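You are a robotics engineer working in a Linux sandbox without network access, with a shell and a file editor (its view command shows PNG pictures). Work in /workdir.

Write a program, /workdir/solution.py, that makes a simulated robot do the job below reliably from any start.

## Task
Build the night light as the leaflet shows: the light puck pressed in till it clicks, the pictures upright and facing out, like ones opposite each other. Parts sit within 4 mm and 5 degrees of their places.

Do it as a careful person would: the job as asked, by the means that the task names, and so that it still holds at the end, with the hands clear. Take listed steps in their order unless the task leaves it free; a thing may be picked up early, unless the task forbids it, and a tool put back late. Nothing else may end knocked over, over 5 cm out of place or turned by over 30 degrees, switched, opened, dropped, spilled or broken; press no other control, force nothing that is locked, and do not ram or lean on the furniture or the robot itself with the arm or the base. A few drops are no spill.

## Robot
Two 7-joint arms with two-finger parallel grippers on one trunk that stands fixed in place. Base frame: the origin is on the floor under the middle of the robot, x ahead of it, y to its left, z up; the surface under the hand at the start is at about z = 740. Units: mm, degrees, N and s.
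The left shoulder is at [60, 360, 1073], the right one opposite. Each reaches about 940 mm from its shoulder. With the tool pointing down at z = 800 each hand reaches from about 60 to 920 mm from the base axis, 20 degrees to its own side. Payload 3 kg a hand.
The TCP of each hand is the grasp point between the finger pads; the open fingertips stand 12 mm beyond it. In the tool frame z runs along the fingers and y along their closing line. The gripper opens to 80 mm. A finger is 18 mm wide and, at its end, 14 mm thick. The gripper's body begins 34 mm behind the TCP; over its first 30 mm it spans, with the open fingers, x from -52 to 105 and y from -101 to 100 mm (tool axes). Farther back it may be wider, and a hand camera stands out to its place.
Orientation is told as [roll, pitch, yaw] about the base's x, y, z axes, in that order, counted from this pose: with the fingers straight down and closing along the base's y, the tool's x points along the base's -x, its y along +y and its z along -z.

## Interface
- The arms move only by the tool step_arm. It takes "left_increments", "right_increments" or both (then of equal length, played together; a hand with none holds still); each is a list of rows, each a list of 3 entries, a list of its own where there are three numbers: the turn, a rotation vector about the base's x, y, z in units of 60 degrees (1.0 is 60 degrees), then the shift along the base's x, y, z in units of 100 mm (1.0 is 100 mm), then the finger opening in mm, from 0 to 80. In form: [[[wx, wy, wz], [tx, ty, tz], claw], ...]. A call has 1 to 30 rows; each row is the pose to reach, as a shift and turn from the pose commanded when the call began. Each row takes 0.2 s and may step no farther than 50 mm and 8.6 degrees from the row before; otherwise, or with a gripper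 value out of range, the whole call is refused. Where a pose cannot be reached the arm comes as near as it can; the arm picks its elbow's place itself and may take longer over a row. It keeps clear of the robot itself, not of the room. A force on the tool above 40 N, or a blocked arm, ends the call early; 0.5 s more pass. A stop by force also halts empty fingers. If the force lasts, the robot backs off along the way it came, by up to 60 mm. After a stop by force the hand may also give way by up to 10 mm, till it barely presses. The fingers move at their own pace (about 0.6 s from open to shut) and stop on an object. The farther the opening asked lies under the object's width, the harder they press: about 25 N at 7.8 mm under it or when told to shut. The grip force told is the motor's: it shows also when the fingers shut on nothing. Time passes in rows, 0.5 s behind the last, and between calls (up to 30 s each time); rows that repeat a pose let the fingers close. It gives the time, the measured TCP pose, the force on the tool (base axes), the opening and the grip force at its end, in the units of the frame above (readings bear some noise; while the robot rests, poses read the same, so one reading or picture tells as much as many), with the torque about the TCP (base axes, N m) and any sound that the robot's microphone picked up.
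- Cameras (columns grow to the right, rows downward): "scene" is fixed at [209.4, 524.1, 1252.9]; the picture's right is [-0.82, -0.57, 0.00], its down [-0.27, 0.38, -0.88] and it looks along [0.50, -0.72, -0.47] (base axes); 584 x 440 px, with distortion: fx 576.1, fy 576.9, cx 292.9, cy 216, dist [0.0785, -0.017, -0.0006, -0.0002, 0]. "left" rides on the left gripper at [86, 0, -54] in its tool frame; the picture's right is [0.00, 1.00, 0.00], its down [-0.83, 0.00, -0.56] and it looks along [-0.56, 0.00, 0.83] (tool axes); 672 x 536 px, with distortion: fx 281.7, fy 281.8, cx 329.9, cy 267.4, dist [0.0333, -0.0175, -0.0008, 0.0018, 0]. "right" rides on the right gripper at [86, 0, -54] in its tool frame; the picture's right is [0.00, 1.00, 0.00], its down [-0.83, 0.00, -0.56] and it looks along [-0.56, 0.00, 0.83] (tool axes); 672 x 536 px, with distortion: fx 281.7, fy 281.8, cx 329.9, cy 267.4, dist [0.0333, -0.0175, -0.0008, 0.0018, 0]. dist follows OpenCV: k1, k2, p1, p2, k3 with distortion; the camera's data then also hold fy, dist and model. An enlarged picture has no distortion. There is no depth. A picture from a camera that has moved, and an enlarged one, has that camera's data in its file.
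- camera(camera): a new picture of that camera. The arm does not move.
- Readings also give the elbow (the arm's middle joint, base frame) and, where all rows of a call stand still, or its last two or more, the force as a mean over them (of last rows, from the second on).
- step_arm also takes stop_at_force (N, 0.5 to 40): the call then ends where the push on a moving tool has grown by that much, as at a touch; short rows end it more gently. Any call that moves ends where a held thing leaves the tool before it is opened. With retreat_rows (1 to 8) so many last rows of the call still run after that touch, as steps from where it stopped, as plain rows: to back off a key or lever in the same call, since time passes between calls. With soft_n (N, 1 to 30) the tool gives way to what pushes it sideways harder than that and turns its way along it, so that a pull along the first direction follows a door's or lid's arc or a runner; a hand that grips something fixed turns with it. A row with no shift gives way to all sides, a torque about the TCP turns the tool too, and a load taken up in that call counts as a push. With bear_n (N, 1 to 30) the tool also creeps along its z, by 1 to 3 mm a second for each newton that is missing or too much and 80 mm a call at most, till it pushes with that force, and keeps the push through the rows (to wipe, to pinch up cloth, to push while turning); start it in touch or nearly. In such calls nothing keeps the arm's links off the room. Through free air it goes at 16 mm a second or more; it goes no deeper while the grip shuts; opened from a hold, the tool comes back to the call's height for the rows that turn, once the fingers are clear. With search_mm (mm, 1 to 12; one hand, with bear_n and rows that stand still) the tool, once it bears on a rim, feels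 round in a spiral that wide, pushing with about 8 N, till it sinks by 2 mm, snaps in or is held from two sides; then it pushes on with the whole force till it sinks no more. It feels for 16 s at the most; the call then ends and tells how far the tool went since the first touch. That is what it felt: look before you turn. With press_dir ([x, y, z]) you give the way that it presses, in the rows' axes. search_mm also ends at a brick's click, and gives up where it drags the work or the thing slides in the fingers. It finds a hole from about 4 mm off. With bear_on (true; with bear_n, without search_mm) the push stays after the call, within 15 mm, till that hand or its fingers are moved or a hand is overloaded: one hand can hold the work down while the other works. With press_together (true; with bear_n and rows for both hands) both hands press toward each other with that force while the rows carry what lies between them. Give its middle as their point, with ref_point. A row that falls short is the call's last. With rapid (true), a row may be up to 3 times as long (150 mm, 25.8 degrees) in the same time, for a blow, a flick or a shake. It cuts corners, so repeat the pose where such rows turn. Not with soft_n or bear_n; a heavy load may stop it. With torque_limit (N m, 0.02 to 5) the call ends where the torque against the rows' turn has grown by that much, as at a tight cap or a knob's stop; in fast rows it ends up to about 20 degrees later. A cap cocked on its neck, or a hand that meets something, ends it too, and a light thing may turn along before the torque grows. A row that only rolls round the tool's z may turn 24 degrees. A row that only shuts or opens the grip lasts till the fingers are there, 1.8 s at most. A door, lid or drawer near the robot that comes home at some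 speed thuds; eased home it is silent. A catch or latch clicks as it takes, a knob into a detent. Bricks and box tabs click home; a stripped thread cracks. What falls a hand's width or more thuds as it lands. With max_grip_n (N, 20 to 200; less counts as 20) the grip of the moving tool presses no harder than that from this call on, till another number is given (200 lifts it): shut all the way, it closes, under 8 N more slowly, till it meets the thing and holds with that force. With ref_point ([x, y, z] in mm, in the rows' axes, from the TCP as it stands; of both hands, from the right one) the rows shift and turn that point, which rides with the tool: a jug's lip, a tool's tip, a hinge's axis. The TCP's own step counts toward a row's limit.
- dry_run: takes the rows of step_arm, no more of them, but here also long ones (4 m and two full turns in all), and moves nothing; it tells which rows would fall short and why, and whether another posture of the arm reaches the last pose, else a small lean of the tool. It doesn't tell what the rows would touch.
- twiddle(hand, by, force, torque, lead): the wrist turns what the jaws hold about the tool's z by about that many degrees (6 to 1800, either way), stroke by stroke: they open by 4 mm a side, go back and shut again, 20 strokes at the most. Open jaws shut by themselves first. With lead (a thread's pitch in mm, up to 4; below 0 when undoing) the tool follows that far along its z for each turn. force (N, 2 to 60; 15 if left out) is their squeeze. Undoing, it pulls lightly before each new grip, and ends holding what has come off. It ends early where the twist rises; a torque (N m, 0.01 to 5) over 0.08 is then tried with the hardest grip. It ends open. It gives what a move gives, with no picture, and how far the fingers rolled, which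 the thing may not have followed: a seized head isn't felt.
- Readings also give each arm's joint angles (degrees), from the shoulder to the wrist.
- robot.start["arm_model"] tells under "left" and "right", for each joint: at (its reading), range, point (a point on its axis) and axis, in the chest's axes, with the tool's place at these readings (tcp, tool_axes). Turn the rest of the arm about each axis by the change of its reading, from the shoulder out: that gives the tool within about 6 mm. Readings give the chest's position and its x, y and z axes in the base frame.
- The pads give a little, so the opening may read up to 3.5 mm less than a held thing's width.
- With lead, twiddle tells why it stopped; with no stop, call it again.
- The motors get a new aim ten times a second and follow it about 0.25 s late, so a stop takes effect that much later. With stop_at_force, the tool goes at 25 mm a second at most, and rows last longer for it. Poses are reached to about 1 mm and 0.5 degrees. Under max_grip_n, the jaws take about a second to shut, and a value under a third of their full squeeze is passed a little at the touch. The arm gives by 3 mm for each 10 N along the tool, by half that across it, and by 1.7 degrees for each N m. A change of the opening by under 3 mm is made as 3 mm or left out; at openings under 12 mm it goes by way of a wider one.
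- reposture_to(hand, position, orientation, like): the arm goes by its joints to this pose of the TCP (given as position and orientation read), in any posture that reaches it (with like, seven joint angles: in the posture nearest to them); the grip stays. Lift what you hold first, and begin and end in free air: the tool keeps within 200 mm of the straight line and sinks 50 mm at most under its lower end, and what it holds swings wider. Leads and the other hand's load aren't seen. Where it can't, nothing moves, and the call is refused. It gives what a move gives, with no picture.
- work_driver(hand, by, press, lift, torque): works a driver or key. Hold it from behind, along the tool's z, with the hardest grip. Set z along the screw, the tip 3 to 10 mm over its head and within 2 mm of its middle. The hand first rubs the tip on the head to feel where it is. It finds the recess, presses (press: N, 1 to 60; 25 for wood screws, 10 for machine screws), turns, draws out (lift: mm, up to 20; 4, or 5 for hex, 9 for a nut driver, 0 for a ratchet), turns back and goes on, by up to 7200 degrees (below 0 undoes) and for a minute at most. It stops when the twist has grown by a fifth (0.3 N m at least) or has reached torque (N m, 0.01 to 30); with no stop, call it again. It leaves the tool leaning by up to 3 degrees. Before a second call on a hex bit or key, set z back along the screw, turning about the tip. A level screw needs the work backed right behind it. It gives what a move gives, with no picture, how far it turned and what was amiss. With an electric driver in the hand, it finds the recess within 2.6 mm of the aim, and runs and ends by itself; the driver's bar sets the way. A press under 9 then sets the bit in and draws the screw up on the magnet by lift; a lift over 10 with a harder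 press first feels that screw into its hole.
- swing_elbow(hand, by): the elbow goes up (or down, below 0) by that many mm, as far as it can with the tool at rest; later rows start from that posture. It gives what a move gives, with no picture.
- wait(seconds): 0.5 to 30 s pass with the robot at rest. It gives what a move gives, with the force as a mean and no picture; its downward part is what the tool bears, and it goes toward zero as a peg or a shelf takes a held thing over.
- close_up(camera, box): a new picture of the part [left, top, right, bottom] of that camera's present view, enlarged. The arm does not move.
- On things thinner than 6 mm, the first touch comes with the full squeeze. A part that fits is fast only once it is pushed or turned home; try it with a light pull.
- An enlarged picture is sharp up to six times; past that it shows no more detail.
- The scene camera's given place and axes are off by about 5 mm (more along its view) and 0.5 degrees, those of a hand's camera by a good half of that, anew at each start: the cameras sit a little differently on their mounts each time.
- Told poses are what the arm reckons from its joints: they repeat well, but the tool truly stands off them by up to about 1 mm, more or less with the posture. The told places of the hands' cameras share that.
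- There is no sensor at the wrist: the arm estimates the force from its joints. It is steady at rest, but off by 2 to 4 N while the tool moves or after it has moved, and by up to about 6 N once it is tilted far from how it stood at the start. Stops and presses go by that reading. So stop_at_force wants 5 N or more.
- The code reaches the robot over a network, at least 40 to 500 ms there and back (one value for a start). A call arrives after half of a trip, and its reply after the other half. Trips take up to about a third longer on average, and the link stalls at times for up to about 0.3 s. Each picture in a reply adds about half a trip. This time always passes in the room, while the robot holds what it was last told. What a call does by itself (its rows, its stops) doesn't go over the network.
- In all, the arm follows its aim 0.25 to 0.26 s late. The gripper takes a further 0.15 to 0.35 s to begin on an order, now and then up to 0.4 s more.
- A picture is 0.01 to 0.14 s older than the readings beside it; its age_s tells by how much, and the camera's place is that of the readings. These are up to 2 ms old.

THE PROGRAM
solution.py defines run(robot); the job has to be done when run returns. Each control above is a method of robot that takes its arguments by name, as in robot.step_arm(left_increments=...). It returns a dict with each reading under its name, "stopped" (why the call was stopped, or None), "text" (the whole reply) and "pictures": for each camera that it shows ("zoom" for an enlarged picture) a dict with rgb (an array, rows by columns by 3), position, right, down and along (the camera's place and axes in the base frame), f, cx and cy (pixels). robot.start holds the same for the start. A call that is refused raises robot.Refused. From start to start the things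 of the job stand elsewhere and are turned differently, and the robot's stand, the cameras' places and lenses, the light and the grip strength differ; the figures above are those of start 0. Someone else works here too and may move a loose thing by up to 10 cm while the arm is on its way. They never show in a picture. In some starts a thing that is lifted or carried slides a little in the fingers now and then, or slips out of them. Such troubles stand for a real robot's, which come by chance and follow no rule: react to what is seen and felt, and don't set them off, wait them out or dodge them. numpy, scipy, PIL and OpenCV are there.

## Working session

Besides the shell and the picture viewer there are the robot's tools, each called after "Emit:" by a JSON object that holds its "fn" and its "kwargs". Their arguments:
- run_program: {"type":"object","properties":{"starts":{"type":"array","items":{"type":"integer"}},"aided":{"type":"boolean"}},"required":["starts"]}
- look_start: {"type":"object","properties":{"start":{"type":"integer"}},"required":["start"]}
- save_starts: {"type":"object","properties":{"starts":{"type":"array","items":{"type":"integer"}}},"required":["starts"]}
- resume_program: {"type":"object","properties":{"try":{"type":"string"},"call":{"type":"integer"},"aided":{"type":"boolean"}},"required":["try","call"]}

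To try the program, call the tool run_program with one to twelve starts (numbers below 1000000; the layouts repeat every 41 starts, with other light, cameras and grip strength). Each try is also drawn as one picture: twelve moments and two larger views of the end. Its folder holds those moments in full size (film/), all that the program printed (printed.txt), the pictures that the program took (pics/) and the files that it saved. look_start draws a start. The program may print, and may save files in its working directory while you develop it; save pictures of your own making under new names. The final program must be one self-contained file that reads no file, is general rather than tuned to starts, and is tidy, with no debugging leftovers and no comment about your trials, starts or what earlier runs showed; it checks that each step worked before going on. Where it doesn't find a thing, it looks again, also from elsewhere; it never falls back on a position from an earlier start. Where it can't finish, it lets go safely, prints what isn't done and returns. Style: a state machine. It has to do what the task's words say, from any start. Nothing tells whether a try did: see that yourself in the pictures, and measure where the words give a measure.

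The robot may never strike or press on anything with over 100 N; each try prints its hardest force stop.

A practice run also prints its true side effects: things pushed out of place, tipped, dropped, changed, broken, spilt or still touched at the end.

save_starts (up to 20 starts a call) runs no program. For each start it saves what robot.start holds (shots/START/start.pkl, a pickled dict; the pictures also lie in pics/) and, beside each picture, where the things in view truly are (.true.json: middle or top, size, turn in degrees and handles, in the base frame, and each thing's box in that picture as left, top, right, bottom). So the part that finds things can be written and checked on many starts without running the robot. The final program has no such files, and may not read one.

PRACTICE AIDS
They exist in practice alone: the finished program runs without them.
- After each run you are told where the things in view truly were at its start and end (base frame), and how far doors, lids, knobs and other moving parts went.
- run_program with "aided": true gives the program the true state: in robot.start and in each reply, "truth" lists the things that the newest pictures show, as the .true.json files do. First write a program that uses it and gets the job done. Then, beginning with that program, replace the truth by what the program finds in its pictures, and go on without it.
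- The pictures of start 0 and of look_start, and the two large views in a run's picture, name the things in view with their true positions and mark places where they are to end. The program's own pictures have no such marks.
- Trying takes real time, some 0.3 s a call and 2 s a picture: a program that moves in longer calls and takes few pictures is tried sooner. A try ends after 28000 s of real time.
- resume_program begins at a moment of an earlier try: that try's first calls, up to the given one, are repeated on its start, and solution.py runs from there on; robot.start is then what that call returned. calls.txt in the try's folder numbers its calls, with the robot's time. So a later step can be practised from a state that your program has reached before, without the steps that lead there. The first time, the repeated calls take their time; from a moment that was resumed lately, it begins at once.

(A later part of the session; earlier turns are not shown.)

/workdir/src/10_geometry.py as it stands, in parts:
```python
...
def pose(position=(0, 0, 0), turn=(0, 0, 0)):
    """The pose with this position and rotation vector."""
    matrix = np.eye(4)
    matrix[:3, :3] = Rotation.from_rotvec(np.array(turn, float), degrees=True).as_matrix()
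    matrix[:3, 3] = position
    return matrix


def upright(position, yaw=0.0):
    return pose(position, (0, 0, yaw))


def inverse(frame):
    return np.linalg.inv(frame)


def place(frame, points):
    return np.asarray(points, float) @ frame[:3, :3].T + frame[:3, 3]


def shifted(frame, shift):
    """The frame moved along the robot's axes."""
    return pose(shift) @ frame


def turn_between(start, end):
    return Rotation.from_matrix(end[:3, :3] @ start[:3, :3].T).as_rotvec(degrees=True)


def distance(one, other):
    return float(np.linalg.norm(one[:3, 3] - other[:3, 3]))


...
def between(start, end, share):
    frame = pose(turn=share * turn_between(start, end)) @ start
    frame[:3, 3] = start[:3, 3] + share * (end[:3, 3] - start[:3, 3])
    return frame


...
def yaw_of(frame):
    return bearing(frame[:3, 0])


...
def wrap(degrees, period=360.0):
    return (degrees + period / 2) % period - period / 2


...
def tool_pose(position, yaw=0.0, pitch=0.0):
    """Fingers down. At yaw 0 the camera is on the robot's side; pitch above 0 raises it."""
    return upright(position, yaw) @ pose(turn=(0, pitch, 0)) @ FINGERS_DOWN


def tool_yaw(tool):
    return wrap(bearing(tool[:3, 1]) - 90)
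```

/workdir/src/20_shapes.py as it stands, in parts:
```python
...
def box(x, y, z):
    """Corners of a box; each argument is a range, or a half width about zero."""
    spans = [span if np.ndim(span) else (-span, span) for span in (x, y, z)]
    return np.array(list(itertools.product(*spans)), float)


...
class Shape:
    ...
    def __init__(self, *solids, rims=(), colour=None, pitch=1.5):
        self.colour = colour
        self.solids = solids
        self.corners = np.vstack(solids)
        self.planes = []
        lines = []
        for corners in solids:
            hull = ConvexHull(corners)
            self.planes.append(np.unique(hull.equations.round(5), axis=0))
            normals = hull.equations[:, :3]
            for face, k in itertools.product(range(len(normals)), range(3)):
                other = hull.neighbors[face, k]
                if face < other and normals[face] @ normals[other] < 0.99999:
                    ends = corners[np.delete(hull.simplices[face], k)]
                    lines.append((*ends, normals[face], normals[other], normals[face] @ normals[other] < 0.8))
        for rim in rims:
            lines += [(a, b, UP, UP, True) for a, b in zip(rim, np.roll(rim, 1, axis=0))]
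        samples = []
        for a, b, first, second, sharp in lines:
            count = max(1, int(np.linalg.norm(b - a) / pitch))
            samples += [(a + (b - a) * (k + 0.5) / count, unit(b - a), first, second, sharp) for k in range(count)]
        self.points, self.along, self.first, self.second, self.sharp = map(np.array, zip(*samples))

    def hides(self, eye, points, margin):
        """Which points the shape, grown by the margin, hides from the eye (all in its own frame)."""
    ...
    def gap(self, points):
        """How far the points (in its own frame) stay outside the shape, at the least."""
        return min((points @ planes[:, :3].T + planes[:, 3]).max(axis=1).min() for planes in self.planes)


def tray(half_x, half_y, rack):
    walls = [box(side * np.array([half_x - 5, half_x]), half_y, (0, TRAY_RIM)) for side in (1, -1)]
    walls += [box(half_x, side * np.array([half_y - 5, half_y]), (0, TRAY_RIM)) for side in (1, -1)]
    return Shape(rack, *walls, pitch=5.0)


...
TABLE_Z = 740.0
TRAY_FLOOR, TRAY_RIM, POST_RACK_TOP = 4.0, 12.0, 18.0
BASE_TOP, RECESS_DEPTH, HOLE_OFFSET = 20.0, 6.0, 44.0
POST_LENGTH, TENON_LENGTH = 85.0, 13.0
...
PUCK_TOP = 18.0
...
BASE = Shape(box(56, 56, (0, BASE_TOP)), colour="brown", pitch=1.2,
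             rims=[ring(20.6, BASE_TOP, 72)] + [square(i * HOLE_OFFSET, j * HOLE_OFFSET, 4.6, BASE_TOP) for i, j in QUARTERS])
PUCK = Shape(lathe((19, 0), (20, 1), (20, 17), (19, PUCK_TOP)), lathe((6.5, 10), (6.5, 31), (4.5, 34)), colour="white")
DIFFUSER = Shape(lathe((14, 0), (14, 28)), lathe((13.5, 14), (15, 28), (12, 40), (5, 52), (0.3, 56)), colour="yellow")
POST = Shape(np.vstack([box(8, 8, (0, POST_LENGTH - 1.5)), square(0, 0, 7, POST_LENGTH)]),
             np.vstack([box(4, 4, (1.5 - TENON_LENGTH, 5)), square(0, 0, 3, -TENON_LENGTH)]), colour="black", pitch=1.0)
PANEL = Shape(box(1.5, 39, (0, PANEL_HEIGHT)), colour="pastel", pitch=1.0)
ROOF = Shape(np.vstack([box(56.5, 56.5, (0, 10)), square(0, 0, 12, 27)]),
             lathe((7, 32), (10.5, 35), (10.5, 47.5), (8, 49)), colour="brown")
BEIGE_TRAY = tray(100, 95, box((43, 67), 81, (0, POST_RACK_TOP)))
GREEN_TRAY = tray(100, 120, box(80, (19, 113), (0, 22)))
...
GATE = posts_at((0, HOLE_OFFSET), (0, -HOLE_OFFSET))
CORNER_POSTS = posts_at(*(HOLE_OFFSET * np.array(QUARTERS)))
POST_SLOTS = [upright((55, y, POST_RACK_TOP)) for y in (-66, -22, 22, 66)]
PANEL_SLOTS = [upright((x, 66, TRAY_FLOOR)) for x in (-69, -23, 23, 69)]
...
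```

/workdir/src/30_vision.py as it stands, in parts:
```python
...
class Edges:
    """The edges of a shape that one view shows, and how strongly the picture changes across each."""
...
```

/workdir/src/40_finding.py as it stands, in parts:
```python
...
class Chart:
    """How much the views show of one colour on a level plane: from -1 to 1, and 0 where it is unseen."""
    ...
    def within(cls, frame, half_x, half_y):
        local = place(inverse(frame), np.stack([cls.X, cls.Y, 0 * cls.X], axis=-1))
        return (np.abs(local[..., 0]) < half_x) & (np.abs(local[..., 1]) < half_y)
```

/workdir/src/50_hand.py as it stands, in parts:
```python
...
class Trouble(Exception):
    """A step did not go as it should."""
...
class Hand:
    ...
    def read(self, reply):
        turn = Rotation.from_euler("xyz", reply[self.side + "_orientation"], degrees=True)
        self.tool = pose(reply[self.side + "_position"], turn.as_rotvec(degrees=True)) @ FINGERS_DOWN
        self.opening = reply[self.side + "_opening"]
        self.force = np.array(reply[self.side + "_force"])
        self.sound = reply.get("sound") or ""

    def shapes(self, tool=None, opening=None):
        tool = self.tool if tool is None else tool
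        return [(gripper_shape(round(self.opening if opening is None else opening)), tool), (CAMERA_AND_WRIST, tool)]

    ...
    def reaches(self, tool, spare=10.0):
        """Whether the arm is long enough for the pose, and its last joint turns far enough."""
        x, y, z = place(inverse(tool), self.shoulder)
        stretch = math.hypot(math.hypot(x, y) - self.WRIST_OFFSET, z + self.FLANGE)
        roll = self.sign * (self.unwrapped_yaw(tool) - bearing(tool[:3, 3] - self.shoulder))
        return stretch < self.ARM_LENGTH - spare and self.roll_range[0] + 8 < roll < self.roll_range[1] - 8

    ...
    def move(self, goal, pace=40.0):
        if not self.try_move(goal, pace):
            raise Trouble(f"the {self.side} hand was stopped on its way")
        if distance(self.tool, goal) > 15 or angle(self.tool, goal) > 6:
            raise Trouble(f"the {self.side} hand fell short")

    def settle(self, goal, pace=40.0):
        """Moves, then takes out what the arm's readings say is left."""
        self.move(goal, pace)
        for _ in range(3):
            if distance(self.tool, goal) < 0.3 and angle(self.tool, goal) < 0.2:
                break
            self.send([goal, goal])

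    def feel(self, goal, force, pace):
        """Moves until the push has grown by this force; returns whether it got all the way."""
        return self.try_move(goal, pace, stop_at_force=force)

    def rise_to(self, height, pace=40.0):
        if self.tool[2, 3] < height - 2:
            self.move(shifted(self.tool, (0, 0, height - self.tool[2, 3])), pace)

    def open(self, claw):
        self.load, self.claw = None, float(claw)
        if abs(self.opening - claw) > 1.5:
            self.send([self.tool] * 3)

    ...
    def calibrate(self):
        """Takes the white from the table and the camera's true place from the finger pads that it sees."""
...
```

```bash
cd /workdir; cat > src/60_job.py <<'E'
# ---------------------------------------------------------------------------
# The parts
# ---------------------------------------------------------------------------

@dataclasses.dataclass(frozen=True)
class Kind:
    shape: Shape
    side: str           # the hand that fits it
    period: float       # turning it by this much about its z changes nothing; 0 for a round part
    grip_yaws: range    # ways to turn the hand for a grip
    grip_height: float  # of the TCP above its foot
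    claw: float         # opening on the way to it
    width: float        # opening while it is held
    squeeze: float
    entry: float        # how far above its seat it first meets its mate


PUCK_KIND = Kind(PUCK, "left", 0, range(0, 360, 15), 31.5, 32, 12.5, 40, RECESS_DEPTH)
DIFFUSER_KIND = Kind(DIFFUSER, "left", 0, range(0, 360, 15), 32, 46, 28.5, 25, 16)
POST_KIND = Kind(POST, "left", 90, range(0, 360, 90), 77, 30, 16, 40, TENON_LENGTH)
PANEL_KIND = Kind(PANEL, "right", 360, range(90, 360, 180), 75, 22, 3, 40, POST_LENGTH)
ROOF_KIND = Kind(ROOF, "right", 90, range(0, 360, 90), 45, 40, 20.7, 60, 6)

# Seats, in the frame of the base.
PUCK_SEAT = upright((0, 0, BASE_TOP - RECESS_DEPTH))
DIFFUSER_SEAT = shifted(PUCK_SEAT, (0, 0, PUCK_TOP))
POST_SEATS = [upright((i * HOLE_OFFSET, j * HOLE_OFFSET, BASE_TOP)) for i, j in ((1, -1), (1, 1), (-1, -1), (-1, 1))]
PANEL_SEATS = [upright((0, 0, 0), yaw) @ upright((HOLE_OFFSET, 0, BASE_TOP), 180) for yaw in (0, -90, 180, 90)]
ROOF_SEAT = upright((0, 0, BASE_TOP + POST_LENGTH - 6))


@dataclasses.dataclass(eq=False)
class Thing:
    name: str
    shape: Shape
    frame: np.ndarray


@dataclasses.dataclass(eq=False)
class Part(Thing):
    kind: Kind
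    seat: np.ndarray
    fitted: bool = False


def lifted(frame, height):
    return shifted(frame, (0, 0, height))


def outline(shape, frame, margin):
    """Corners of a box round the shape."""
    return place(frame, box(*zip(shape.corners.min(axis=0) - margin, shape.corners.max(axis=0) + margin)))


def gap_between(one, one_frame, other, other_frame):
    into = inverse(other_frame) @ one_frame
    return min(other.gap(place(into, one.skin)), one.gap(place(inverse(into), other.skin)))


# ---------------------------------------------------------------------------
# The job
# ---------------------------------------------------------------------------

class State(enum.Enum):
    SURVEY = enum.auto()
    MAKE_ROOM = enum.auto()
    NEXT_PART = enum.auto()
    LOCATE = enum.auto()
    SEEK = enum.auto()
    GRASP = enum.auto()
    CARRY = enum.auto()
    ALIGN = enum.auto()
    INSERT = enum.auto()
    PRESS = enum.auto()
    CHECK = enum.auto()
    FINISH = enum.auto()
    DONE = enum.auto()


class Job:
    SURVEY_SPOTS = (((660, 130, 15), (660, -230, 15)), ((700, 200, 0), (700, -130, 0)), ((560, 260, 10), (560, -360, 10)))

    def __init__(self, robot):
        self.left, self.right = Hand(robot, "left"), Hand(robot, "right")
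        self.base, self.trays, self.parts = None, [], []
        self.table_edge = None
        self.part = self.grasp_pose = self.hold = self.seat = None
        self.visits = {}

    def run(self):
        state = State.SURVEY
        while state is not State.DONE:
            key = (state, self.part)
            self.visits[key] = self.visits.get(key, 0) + 1
            if self.visits[key] > 6:
                state = State.FINISH
            try:
                state = getattr(self, state.name.lower())()
            except Slipped as trouble:
                print(trouble)
                state = State.FINISH
            except Trouble as trouble:
                print(trouble)
                state = State.FINISH

    # What is where

    @property
    def hand(self):
        return self.left if self.part.kind.side == "left" else self.right

    def other(self, hand):
        return self.right if hand is self.left else self.left

    def things(self, *but):
        return [thing for thing in (self.base, *self.trays, *self.parts) if thing not in but]

    def screens(self, *but):
        return [(thing.shape, thing.frame, -0.3) for thing in self.things(*but)]

    def set_base(self, frame):
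        """The base is at this pose, and with it all that is fitted to it."""
        for part in self.parts:
            if part.fitted:
                part.frame = frame @ inverse(self.base.frame) @ part.frame
        self.base.frame = frame

    def clearance(self, solids, *but):
        """The least gap between these (shape, frame) pairs and the table or anything on it."""
        least = 30.0
        for shape, frame in solids:
            least = min(least, place(frame, shape.corners)[:, 2].min() - TABLE_Z + 5)
            for thing in self.things(*but):
                if distance(frame, thing.frame) < 300:
                    least = min(least, gap_between(shape, frame, thing.shape, thing.frame))
        return least

    def roomiest(self, hand, options, opening, *but):
        """The first of the tool poses that leaves the hand room on its way down, or else the one with the most."""
        best, most = None, 1.0
        for tool in options:
            if hand.reaches(tool, 3) and hand.reaches(lifted(tool, 100), 1):
                room = self.clearance([solid for rise in (0, 25, 50) for solid in hand.shapes(lifted(tool, rise), opening)], *but)
                if room > 5:
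                    return tool
                if room > most:
                    best, most = tool, room
        if best is None:
            raise Trouble(f"the {hand.side} hand has no way to get at its work")
        return best

    def look(self, hand, points=None):
        return hand.look(points, self.other(hand).shapes())

    # Getting about

    def cruise_height(self, hand, *tools):
        """The height of the TCP at which the hand and its load pass over everything."""
        carried = (self.part,) if hand.load else ()
        top = max(place(thing.frame, thing.shape.corners)[:, 2].max() for thing in self.things(*carried))
        corners = np.vstack([shape.corners for shape, _ in hand.shapes()] + [place(self.hold, p.shape.corners) for p in carried])
        return top + 18 - min((corners @ tool[2, :3]).min() for tool in tools)

    def travel(self, hand, goal):
        height = max(self.cruise_height(hand, hand.tool, goal), min(hand.tool[2, 3], goal[2, 3]))
        hand.rise_to(height)
        if goal[2, 3] < height:
            hand.move(lifted(goal, height - goal[2, 3]))
        hand.settle(goal)

    def park(self, hand):
        spot = tool_pose((420, 400 * hand.sign, 1060))
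        if distance(hand.tool, spot) > 20:
            self.travel(hand, spot)

    def watch(self):
        """The left hand goes to watch the lamp across its corner while the right hand works on it."""
        side = np.clip(135 + wrap(yaw_of(self.base.frame), 90), 105, 165)
        tool = tool_pose((0, 0, 0), side - 180, -33)
        camera = tool @ self.left.mount
        spot = shifted(tool, place(self.base.frame, (0, 0, 115)) - 340 * camera[:3, 2] - camera[:3, 3])
        if distance(self.left.tool, spot) > 20:
            self.left.open(80)
            self.travel(self.left, spot)

    # States

    def survey(self):
        views = []
        for spots in self.SURVEY_SPOTS:
            for hand, (x, y, pitch) in zip((self.left, self.right), spots):
                hand.open(80)
                hand.move(tool_pose((x, y, 1070), 0, pitch))
            if all([hand.calibrate() for hand in (self.left, self.right)]):
                views += [self.look(hand) for hand in (self.left, self.right)]
                if self.take_stock(views):
                    return State.MAKE_ROOM
        raise Trouble("the parts were not all found")

    def take_stock(self, views):
        tray_yaws, square_yaws = np.arange(-60, 61, 2), np.arange(-45, 45, 2)
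        beige, beige_score = Chart(views, TRAY_RIM, "beige").best((100, 95), 10, tray_yaws)
        green, green_score = Chart(views, TRAY_RIM, "green").best((100, 120), 10, tray_yaws)
        in_beige, in_green = Chart.within(beige, 90, 85), Chart.within(green, 120, 140)
        brown = Chart(views, BASE_TOP, "brown")
        base, base_score = brown.best((56, 56), 12, square_yaws, ~in_green)
        roof, roof_score = brown.best((56, 56), 12, square_yaws, in_green)
        puck, puck_score = Chart(views, TRAY_FLOOR + PUCK_TOP, "white").best(20, 10, allowed=in_beige)
        diffuser, diffuser_score = Chart(views, 32, "yellow").best(16, 12, allowed=in_beige)
        if min(beige_score, green_score, base_score - 0.1, roof_score, puck_score, diffuser_score) < 0.45:
            return False
        self.base = Thing("base", BASE, base)
        self.trays = [Thing("beige tray", BEIGE_TRAY, beige), Thing("green tray", GREEN_TRAY, green)]
        self.parts = [Part("puck", PUCK, lifted(puck, TRAY_FLOOR), PUCK_KIND, PUCK_SEAT),
                      Part("diffuser", DIFFUSER, lifted(diffuser, TRAY_FLOOR), DIFFUSER_KIND, DIFFUSER_SEAT)]
        self.parts += [Part("post", POST, beige @ slot, POST_KIND, seat) for slot, seat in zip(POST_SLOTS, POST_SEATS)]
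        self.parts += [Part("panel", PANEL, green @ slot, PANEL_KIND, seat) for slot, seat in zip(PANEL_SLOTS, PANEL_SEATS)]
        self.parts += [Part("roof", ROOF, lifted(roof, TRAY_FLOOR), ROOF_KIND, ROOF_SEAT)]
        table = Chart(views, 0, "grey").values[:, np.abs(Chart.Y[0] - base[1, 3]) < 100].mean(axis=1)
        self.table_edge = Chart.X[np.argmax(ndimage.minimum_filter1d(table, 9, origin=-4) > 0.8), 0]
        return True

    def grips(self, part, frame=None):
        """Tool poses that grip the part, the handiest first."""
        kind, frame = part.kind, part.frame if frame is None else frame
        tools = [(abs(pitch) * 20 + abs(wrap(yaw_of(frame) + yaw - (60 if kind.side == "right" else -20))),
                  frame @ tool_pose((0, 0, kind.grip_height + abs(pitch) / 14), yaw, pitch))
                 for yaw in kind.grip_yaws for pitch in ((0,) if kind.period else (0, -14, 14, -26, 26))]
        return [tool for _, tool in sorted(tools, key=lambda option: option[0])]

    def placings(self, part, hold, base):
        """Tool poses that put the part, held like this, in its seat, the handiest first."""
        tools = [base @ part.seat @ upright((0, 0, 0), yaw) @ inverse(hold) for yaw in np.arange(0, 360, part.kind.period or 15)]
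        return sorted(tools, key=lambda tool: abs(wrap(tool_yaw(tool) - (60 if part.kind.side == "right" else -20))))

    def workable(self, base, spare):
        """Whether the hands could bring each remaining part to its seat, with the base at this pose."""
        for part in self.parts:
            hand = self.left if part.kind.side == "left" else self.right
            if part.kind.period and not part.fitted and not any(
                    hand.reaches(lifted(tool, 120), spare) for grip in self.grips(part) if hand.reaches(grip, 0)
                    for tool in self.placings(part, inverse(grip) @ part.frame, base)):
                return False
        return True

    def make_room(self):
        """Slides the base, as little as will do, to where both hands can work all round it."""
        if self.workable(self.base.frame, 8):
            return State.NEXT_PART
        hand = min((self.left, self.right), key=lambda each: np.linalg.norm(each.shoulder - self.base.frame[:3, 3]))
        self.park(self.other(hand))
        spot, pinch = self.plan_slide(hand)
        hand.open(50)
        for _ in range(4):
            self.travel(hand, lifted(self.base.frame @ pinch, 80))
            before = self.base.frame
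            if not self.find_base(hand, 10):
                return State.SURVEY
            if distance(before, self.base.frame) < 12:
                break
        tool = self.base.frame @ pinch
        hand.settle(lifted(tool, 15))
        if hand.feel(tool, 8, 4):
            hand.grip(25)
            if abs(hand.opening - 35) < 3:
                hand.feel(spot @ pinch, 15, 5)
                self.set_base(upright((*(hand.tool @ inverse(pinch))[:2, 3], TABLE_Z), yaw_of(hand.tool @ inverse(pinch))))
            hand.open(50)
        hand.move(lifted(hand.tool, 80))
        return State.MAKE_ROOM if self.find_base(hand, 6) else State.SURVEY

    def plan_slide(self, hand):
        start = self.base.frame
        pinches = [upright((0, 0, 0), side) @ tool_pose((0, 37, 27.5 + abs(pitch) / 10), flip, pitch)
                   for pitch in (0, 25, -15) for side in range(0, 360, 90) for flip in (0, 180)]
        pinches = [pinch for pinch in pinches if hand.reaches(lifted(start @ pinch, 80), 5)]
        moves = itertools.product(range(-300, 21, 10), range(-150, 151, 10), range(-24, 25, 6))
        for x, y, turn in sorted(moves, key=lambda move: math.hypot(move[0], move[1]) + 1.5 * abs(move[2])):
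            spot = shifted(start, (x, y, 0)) @ upright((0, 0, 0), turn)
            if place(spot, BASE.corners)[:, 0].min() < self.table_edge + 30 or not self.workable(spot, 16):
                continue
            way = [between(start, spot, share) for share in np.linspace(0, 1, 6)]
            room = [min(gap_between(BASE, frame, tray.shape, tray.frame) for tray in self.trays) for frame in way]
            if room[-1] < 15 or min(room) < min(8, room[0] - 1):
                continue
            for pinch in pinches:
                if hand.reaches(spot @ pinch) and all(
                        self.clearance(hand.shapes(frame @ pinch, 50), self.base) > 10 for frame in way):
                    return spot, pinch
        raise Trouble("there is no spot for the base that both hands reach")

    def find_base(self, hand, span):
        view = self.look(hand, outline(BASE, self.base.frame, span + 4))
        frame, support = fit([view], BASE, self.base.frame, (span, span, 0, 0, 0, 2 + span / 4), (2, 2, 0.5, 0, 0, 2),
                             screens=self.screens(self.base))
        if support > 0.55:
            self.set_base(frame)
        return support > 0.55

    def next_part(self):
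        self.part = next((part for part in self.parts if not part.fitted), None)
        if self.part is None:
            return State.FINISH
        if self.hand is self.left:
            self.park(self.right)
        else:
            self.watch()
        return State.LOCATE

    def choose_grip(self):
        part, hand = self.part, self.hand
        options = [grip for grip in self.grips(part) if any(
            hand.reaches(lifted(tool, 120), 2) for tool in self.placings(part, inverse(grip) @ part.frame, self.base.frame))]
        return self.roomiest(hand, options, part.kind.claw, part)

    def sight(self, part, span):
        """Looks for the part round where it is believed to stand; returns its pose, or None."""
        view = self.look(self.hand, outline(part.shape, part.frame, span + 3))
        turn = 3 if part.kind.period else 0
        frame, support = fit([view], part.shape, part.frame, (span, span, 0, 0, 0, turn), (3, 3, 0.2, 0, 0, turn),
                             screens=self.screens(part))
        return frame if support > 0.55 else None

    def locate(self):
        part, hand = self.part, self.hand
        grip = self.choose_grip()
        hand.open(80)
        self.travel(hand, lifted(grip, 60))
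        frame = self.sight(part, 10)
        if frame is None:
            return State.SEEK
        self.grasp_pose = frame @ inverse(part.frame) @ grip
        part.frame = frame
        return State.GRASP

    def seek(self):
        part, hand = self.part, self.hand
        self.travel(hand, tool_pose((*(part.frame[:2, 3] + (30, 0)), 1020), 0, 15))
        views = [self.look(hand)]
        near = Chart.within(part.frame, 130, 130)
        if part.kind is PUCK_KIND:
            frame, score = Chart(views, TRAY_FLOOR + PUCK_TOP, "white").best(20, 10, allowed=near)
        elif part.kind is DIFFUSER_KIND:
            frame, score = Chart(views, 32, "yellow").best(16, 12, allowed=near)
        else:
            raise Trouble(f"the {part.name} was not found")
        part.frame = lifted(frame, TRAY_FLOOR)
        return State.LOCATE

    def grasp(self):
        part, hand, kind = self.part, self.hand, self.part.kind
        hand.open(kind.claw)
        hand.settle(lifted(self.grasp_pose, 14 + part.shape.corners[:, 2].max() - kind.grip_height + 4))
        frame = self.sight(part, 2)
        if frame is None or distance(frame, part.frame) > 4 or not hand.feel(self.grasp_pose, 8, 5):
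            hand.move(lifted(self.grasp_pose, 60))
            return State.LOCATE
        hand.settle(self.grasp_pose)
        hand.grip(kind.squeeze)
        if abs(hand.opening - kind.width) > 2.2:
            hand.open(kind.claw)
            hand.move(lifted(self.grasp_pose, 60))
            return State.LOCATE
        hand.load = hand.opening
        self.hold = inverse(self.grasp_pose) @ part.frame
        hand.move(lifted(self.grasp_pose, 24), 8)
        return State.CARRY

    def carry(self):
        part, hand = self.part, self.hand
        tool = self.roomiest(hand, self.placings(part, self.hold, self.base.frame), part.kind.claw, part, self.base,
                             *[each for each in self.parts if each.fitted and each.kind in (PUCK_KIND, DIFFUSER_KIND)])
        self.travel(hand, lifted(tool, part.kind.entry + 22))
        return State.ALIGN

    def measure(self):
        """Finds the seat and the held part in the same pictures, so that the arm's own errors cancel."""
        part, hand = self.part, self.hand
        part.frame = hand.tool @ self.hold
        if hand is self.left:
            if not self.find_base(hand, 5):
                raise Trouble("the base was not seen")
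            seat = self.base.frame @ part.seat
            views = [self.look(hand, outline(part.shape, part.frame, 5))]
        else:
            posts = [each for each in self.parts if each.kind is POST_KIND]
            mate, mate_frame = (GATE, self.base.frame @ part.seat) if part.kind is PANEL_KIND else (
                CORNER_POSTS, lifted(self.base.frame, BASE_TOP))
            points = np.vstack([outline(mate, mate_frame, 6), outline(part.shape, part.frame, 6)])
            views = [self.look(hand, points), self.look(self.left, points)]
            screens = self.screens(*posts)
            seen, support = fit(views[:1], mate, mate_frame, (4, 4, 0, 0, 0, 2), (2, 2, 0.5, 0, 0, 2), screens=screens)
            watched, second = fit(views[1:], mate, seen, (5, 5, 3, 0, 0, 0), (2, 2, 2, 0, 0, 0.3), screens=screens)
            if min(support, second) < 0.45:
                raise Trouble("the posts were not seen")
            views[1].frame = seen @ inverse(watched) @ views[1].frame
            seat = seen @ inverse(mate_frame) @ self.base.frame @ part.seat
        turn = 2 if part.kind.period else 0
        frame, support = fit(views, part.shape, part.frame, (4, 0, 5, 0, 4, 0), (3, 1, 3, 0.5, 3, turn),
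                             inverse(self.hold), self.screens(part))
        if support < 0.5:
            raise Trouble(f"the {part.name} was not seen in the fingers")
        part.frame, self.hold = frame, inverse(hand.tool) @ frame
        turn = wrap(yaw_of(frame) - yaw_of(seat))
        self.seat = seat @ upright((0, 0, 0), turn - wrap(turn, part.kind.period) if part.kind.period else turn)

    def align(self):
        part, hand = self.part, self.hand
        for step in range(5):
            self.measure()
            miss = (inverse(self.seat) @ part.frame)[:3, 3] - (0, 0, part.kind.entry + 5)
            hand.settle(lifted(self.seat, part.kind.entry + 5) @ inverse(self.hold), 8)
            if np.linalg.norm(miss) < 1.5:
                return State.INSERT
        raise Trouble(f"the {part.name} would not line up")

    def insert(self):
        part, hand = self.part, self.hand
        tool = self.seat @ inverse(self.hold)
        entered = hand.feel(lifted(tool, max(part.kind.entry - 5, 1)), 8, 1.5)
        if entered and part.kind.entry > 10:
            entered = hand.feel(lifted(tool, 3), 10, 4)
        if entered:
            hand.feel(lifted(tool, -4), 8, 1.0)
        short = hand.tool[2, 3] - tool[2, 3]
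        if short > (5 if part.kind is PUCK_KIND else 2):
            hand.move(lifted(tool, part.kind.entry + 8), 8)
            return State.ALIGN
        hand.open(part.kind.width + 8)
        part.frame = self.seat
        return State.PRESS if part.kind is PUCK_KIND else State.CHECK

    def press(self):
        hand = self.hand
        hand.move(lifted(hand.tool, 8), 8)
        tool = tool_pose(place(self.seat, (0, 0, PUCK_TOP + 12)), tool_yaw(hand.tool))
        hand.settle(lifted(tool, 8))
        hand.feel(lifted(tool, -20), 35, 1.0)
        return State.CHECK

    def check(self):
        part, hand = self.part, self.hand
        hand.move(lifted(hand.tool, 25), 10)
        hand.open(80)
        hand.move(lifted(hand.tool, 35))
        if not self.find_base(hand, 4):
            raise Trouble("the base was not seen")
        seat = self.base.frame @ inverse(self.base.frame) @ part.frame
        view = self.look(hand, outline(part.shape, seat, 6))
        frame, support = fit([view], part.shape, seat, (3, 3, 3, 0, 0, 0), (2, 2, 2, 1, 1, 2 if part.kind.period else 0),
                             screens=self.screens(part))
        part.fitted = True
        return State.NEXT_PART

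    def finish(self):
        for hand in (self.left, self.right):
            hand.open(80)
            hand.rise_to(1040)
        for hand in (self.left, self.right):
            hand.move(tool_pose((420, 400 * hand.sign, 1060)))
        missing = [part.name for part in self.parts if not part.fitted]
        print("Not done: " + ", ".join(missing) if missing else "The night light is built.")
        return State.DONE


def run(robot):
    Job(robot).run()
E
python3 - <<'E'
s=open('/workdir/src/20_shapes.py').read()
s=s.replace('''map(np.array, zip(*samples))
''','''map(np.array, zip(*samples))
        self.skin = self.points[np.unique((self.points / 5).round(), axis=0, return_index=True)[1]]
''')
open('/workdir/src/20_shapes.py','w').write(s)
E
cat > dev/trace.py <<'E'
# ---- development only ----
import pickle as _pk, time as _tm, traceback as _tb
np.set_printoptions(precision=2, suppress=True, linewidth=220)
_LOG=[]; _CTX={'n':0,'truth':None,'job':None,'ims':[]}
class _Rec:
    def __init__(s,robot): s._r=robot; s.start=robot.start; s.Refused=robot.Refused
    def __getattr__(s,name):
        def call(**kw):
            r=getattr(s._r,name)(**kw); _CTX['n']+=1
            slim={k:v for k,v in r.items() if k!='pictures'}
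            slim['pictures']={k:{a:b for a,b in p.items() if a!='rgb'} for k,p in (r.get('pictures') or {}).items()}
            _LOG.append((name,kw,slim))
            if r.get('truth'): _CTX['truth']=r['truth']
            if name not in('camera','close_up'):
                side='left' if 'left_increments' in kw or kw.get('hand')=='left' else 'right'
                opts={k:v for k,v in kw.items() if 'incr' not in k}
                tag='!!' if (r.get('stopped') and 'as much as was asked' not in r['stopped']) or r.get('sound') else '  '
                print(f"  {tag}[{_CTX['n']}] {side[0]}",np.array(r.get(side+'_position',0)),np.array(r.get(side+'_orientation',0)),'F',np.array(r.get(side+'_force',0)),'o',r.get(side+'_opening'),r.get(side+'_grasp_force'),opts or '',(r.get('stopped') or '')[:110],r.get('sound') or '', 'q',np.round(r.get(side+'_joint angles',[0])).astype(int))
            return r
        return call
_NAMES={id(v):k for k,v in list(globals().items()) if isinstance(v,Shape)}
_refine=refine
def refine(views,shape,frame,doubt,pivot=np.eye(4),screens=(),**kw):
    f,s=_refine(views,shape,frame,doubt,pivot,screens,**kw)
    f0=_CTX.pop('f0',frame)
    print(f"    fit[{_CTX['n']}] {_NAMES.get(id(shape),'pads')} at {f[:3,3]} yaw {yaw_of(f):.1f} lean {turn_between(upright((0,0,0),yaw_of(f)),f)[:2]} moved {(f-f0)[:3,3]} {turn_between(f0,f)} support {s:.2f}")
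    if _CTX.get('draw'):
        for k,v in enumerate(views):
            im=np.clip(v.rgb*130,0,255).astype(np.uint8); e=Edges(v,shape,f,1,screens)
            if e.count:
                for p in np.rint(e.pixels).astype(int): im[p[1],p[0]:p[0]+2]=(255,0,0); im[p[1]+1,p[0]:p[0]+2]=(0,255,0)
            cv2.putText(im,f"{_CTX['n']} {_NAMES.get(id(shape))} {s:.2f}",(4,20),0,.7,(255,255,0),2)
            cv2.imwrite(f"{_CTX['draw']}/fit{_CTX['n']:03d}_{len(_CTX['ims'])%10}.jpg",im[...,::-1]); _CTX['ims'].append(0)
    return f,s
_search=search
def search(views,shape,frame,*a,**kw):
    _CTX.setdefault('f0',frame); return _search(views,shape,frame,*a,**kw)
def _wrap(name):
    m=getattr(Job,name)
    def w(self,*a):
        _CTX['job']=self
        print(f"== {name} {self.part.name if self.part else ''} [{_CTX['n']}] cpu {_tm.process_time()-_CTX['t0']:.0f}")
        out=m(self,*a)
        if name=='insert' : print('   short',self.hand.tool[2,3]-(self.seat@inverse(self.hold))[2,3])
        return out
    setattr(Job,name,w)
for _s in State:
    if hasattr(Job,_s.name.lower()): _wrap(_s.name.lower())
_run=run
def run(robot):
    _CTX['t0']=_tm.process_time()
    try: _run(_Rec(robot))
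    except Exception: print(_tb.format_exc())
    finally:
        st={k:v for k,v in robot.start.items() if k!='pictures'}; st['pictures']={k:{a:b for a,b in p.items() if a!='rgb'} for k,p in robot.start['pictures'].items()}
        if not _CTX.get('draw'): _pk.dump((st,_LOG),open('log.pkl','wb'))
E
cat > build.py <<'E'
import glob,sys
text='\n\n'.join(open(f).read().strip('\n')+'\n' for f in sorted(glob.glob('/workdir/src/*.py')))
if len(sys.argv)>1:
    for extra in sys.argv[1:]: text+='\n\n'+open(f'/workdir/dev/{extra}.py').read()
open('/workdir/solution.py','w').write(text)
E
python3 build.py trace; python3 -c "
import time;t=time.time()
import solution;print(time.time()-t)"
```

```text
0.6430447101593018
```

Emit:
{"fn": "run_program", "kwargs": {"starts": [6], "aided": true}}

```text
start 6: the program ran to its end; ended at 645 s after 548 calls; force stops 1, the hardest at 41 N; side effects: none; picture: runs/010_start6/film.png
truly, at the start (base frame, mm): lamp base middle [669.0, 76.0, 750.0], turned -78.0 degrees; yellow diffuser middle [591.0, 240.0, 772.0], turned -90.0 degrees; lamp post middle [686.0, 346.0, 794.0], turned -90.0 degrees; lamp post middle [686.0, 302.0, 794.0], turned -90.0 degrees; lamp post middle [686.0, 258.0, 794.0], turned -90.0 degrees; lamp post middle [686.0, 214.0, 794.0], turned -90.0 degrees; whale panel middle [707.0, -92.0, 785.0], turned -85.0 degrees; jellyfish panel middle [661.0, -96.0, 785.0], turned -85.0 degrees; jellyfish panel middle [570.0, -103.0, 785.0], turned -85.0 degrees; whale panel middle [616.0, -100.0, 785.0], turned -85.0 degrees; lamp roof middle [648.0, -215.0, 768.0], turned -85.0 degrees; light puck middle [574.0, 312.0, 761.0], turned -43.0 degrees; green lamp tray middle [644.0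, -163.0, 751.0], turned -85.0 degrees
truly, at the end (base frame, mm): lamp base middle [669.0, 62.0, 750.0], turned -77.0 degrees; yellow diffuser middle [670.0, 61.0, 800.0], turned -92.0 degrees; lamp post middle [617.0, 94.0, 796.0], turned -77.0 degrees; lamp post middle [637.0, 9.0, 796.0], turned 13.0 degrees; lamp post middle [702.0, 114.0, 796.0], turned 14.0 degrees; lamp post middle [722.0, 29.0, 796.0], turned 14.0 degrees; whale panel middle [659.0, 104.0, 801.0], turned -167.0 degrees; jellyfish panel middle [627.0, 52.0, 801.0], turned -76.0 degrees; jellyfish panel middle [713.0, 71.0, 801.0], turned 103.0 degrees; whale panel middle [679.0, 18.0, 801.0], turned 13.0 degrees; lamp roof middle [670.0, 62.0, 862.0], turned -77.0 degrees; light puck middle [669.0, 62.0, 771.0], turned -46.0 degrees; beige lamp tray middle [630.0, 280.0, 749.0], turned -90.0 degrees
532] CORNER_POSTS at [669.45  61.52 759.72] yaw 13.1 lean [-0.  0.] moved [ 0.04 -0.14  0.02] [0.   0.   0.13] support 0.95
    fit[532] CORNER_POSTS at [669.9   60.   759.54] yaw 12.8 lean [-0.  0.] moved [ 0.45 -1.52 -0.18] [ 0.    0.   -0.28] support 0.96
    fit[532] ROOF at [669.5   62.3  850.33] yaw 12.8 lean [ 0.3  -0.04] moved [-0.24  0.03 -0.29] [-0.01 -0.03  0.  ] support 0.93
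    [533] r [669.3  62.2 894.2] [  0.    0.4 103.3] F [-0.4  0.1 -0.6] o 20.7 40.0    q [ 19  48  22  75 -20  60 -59]
    [534] r [669.5  61.8 895.2] [ -0.2  -0.3 103.3] F [-1.4  0.4 -0.8] o 20.7 40.4    q [ 18  48  23  76 -19  59 -59]
    [535] r [669.6  61.7 894.5] [  0.3   0.  102.8] F [-1.6 -0.7 -0.7] o 20.7 40.3    q [ 19  48  22  75 -19  60 -59]
    [536] r [668.8  62.4 894.6] [ -0.4   0.1 103.3] F [-0.5 -1.3 -1.1] o 20.7 40.2    q [ 19  48  22  76 -20  59 -59]
== insert roof [536] cpu 23
    [537] r [669.1  61.7 885.2] [ -0.2  -0.1 103. ] F [-2.1  0.3 -0.3] o 20.7 40.5 {'stop_at_force': 8}   q [ 19  49  22  76 -20  59 -59]
    [538] r [669.7  62.  882.6] [ -0.1  -0.1 103. ] F [-1.5 -1.   6.2] o 20.7 39.6 {'stop_at_force': 8}   q [ 19  49  22  76 -20  59 -59]
    [539] r [669.7  62.  882.6] [ -0.1  -0.1 103. ] F [-1.1 -0.4  1.2] o 28.6 0.1    q [ 19  49  22  76 -20  59 -59]
   short -1.0873038053923665
== check roof [539] cpu 23
    [540] r [669.5  62.2 904.7] [ -0.1  -0.1 103. ] F [-0.5 -0.8 -0.4] o 28.6 0.1    q [ 19  47  23  76 -19  60 -59]
    [541] r [669.3  62.4 904.4] [  0.2   0.1 103. ] F [-1.2 -0.9 -1.1] o 79.9 0.1    q [ 19  48  23  75 -19  61 -59]
    [542] r [669.6  61.3 938.8] [  0.2   0.1 103. ] F [-1.3 -0.6 -1.4] o 79.9 0.1    q [ 18  45  23  74 -18  64 -60]
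    fit[543] BASE at [668.73  64.14 739.83] yaw 13.0 lean [-0.  0.] moved [-0.68  2.48  0.13] [-0.   -0.   -0.02] support 0.82
    fit[544] ROOF at [669.81  60.98 836.67] yaw 13.0 lean [ 0.08 -0.05] moved [ 0.36 -0.53 -2.05] [ 0.08 -0.05 -0.09] support 0.95
== next_part roof [544] cpu 23
== finish  [544] cpu 23
    [545] l [ 492.9  173.9 1039.8] [  0.3 -32.9 -32.2] F [-0.1 -1.   1.7] o 79.9 0.0    q [  3 -21  25 156  44  14 -42]
    [546] r [ 669.4   61.3 1040.4] [  0.3   0.1 103. ] F [-1.2 -0.3 -0.5] o 79.9 0.0    q [ 19  41  24  66 -16  76 -61]
    [547] l [ 420.1  399.7 1060.7] [ 0.  -0.2 -0.2] F [ 1.1 -0.4 -0.3] o 79.9 0.1    q [-28 -35  20 152  13  62 -18]
    [548] r [ 419.7 -399.8 1059.8] [0.1 0.1 0. ] F [-1.2 -0.7  0. ] o 79.9 0.1    q [-12 -33   5 152   3  61  -9]
The night light is built.
```

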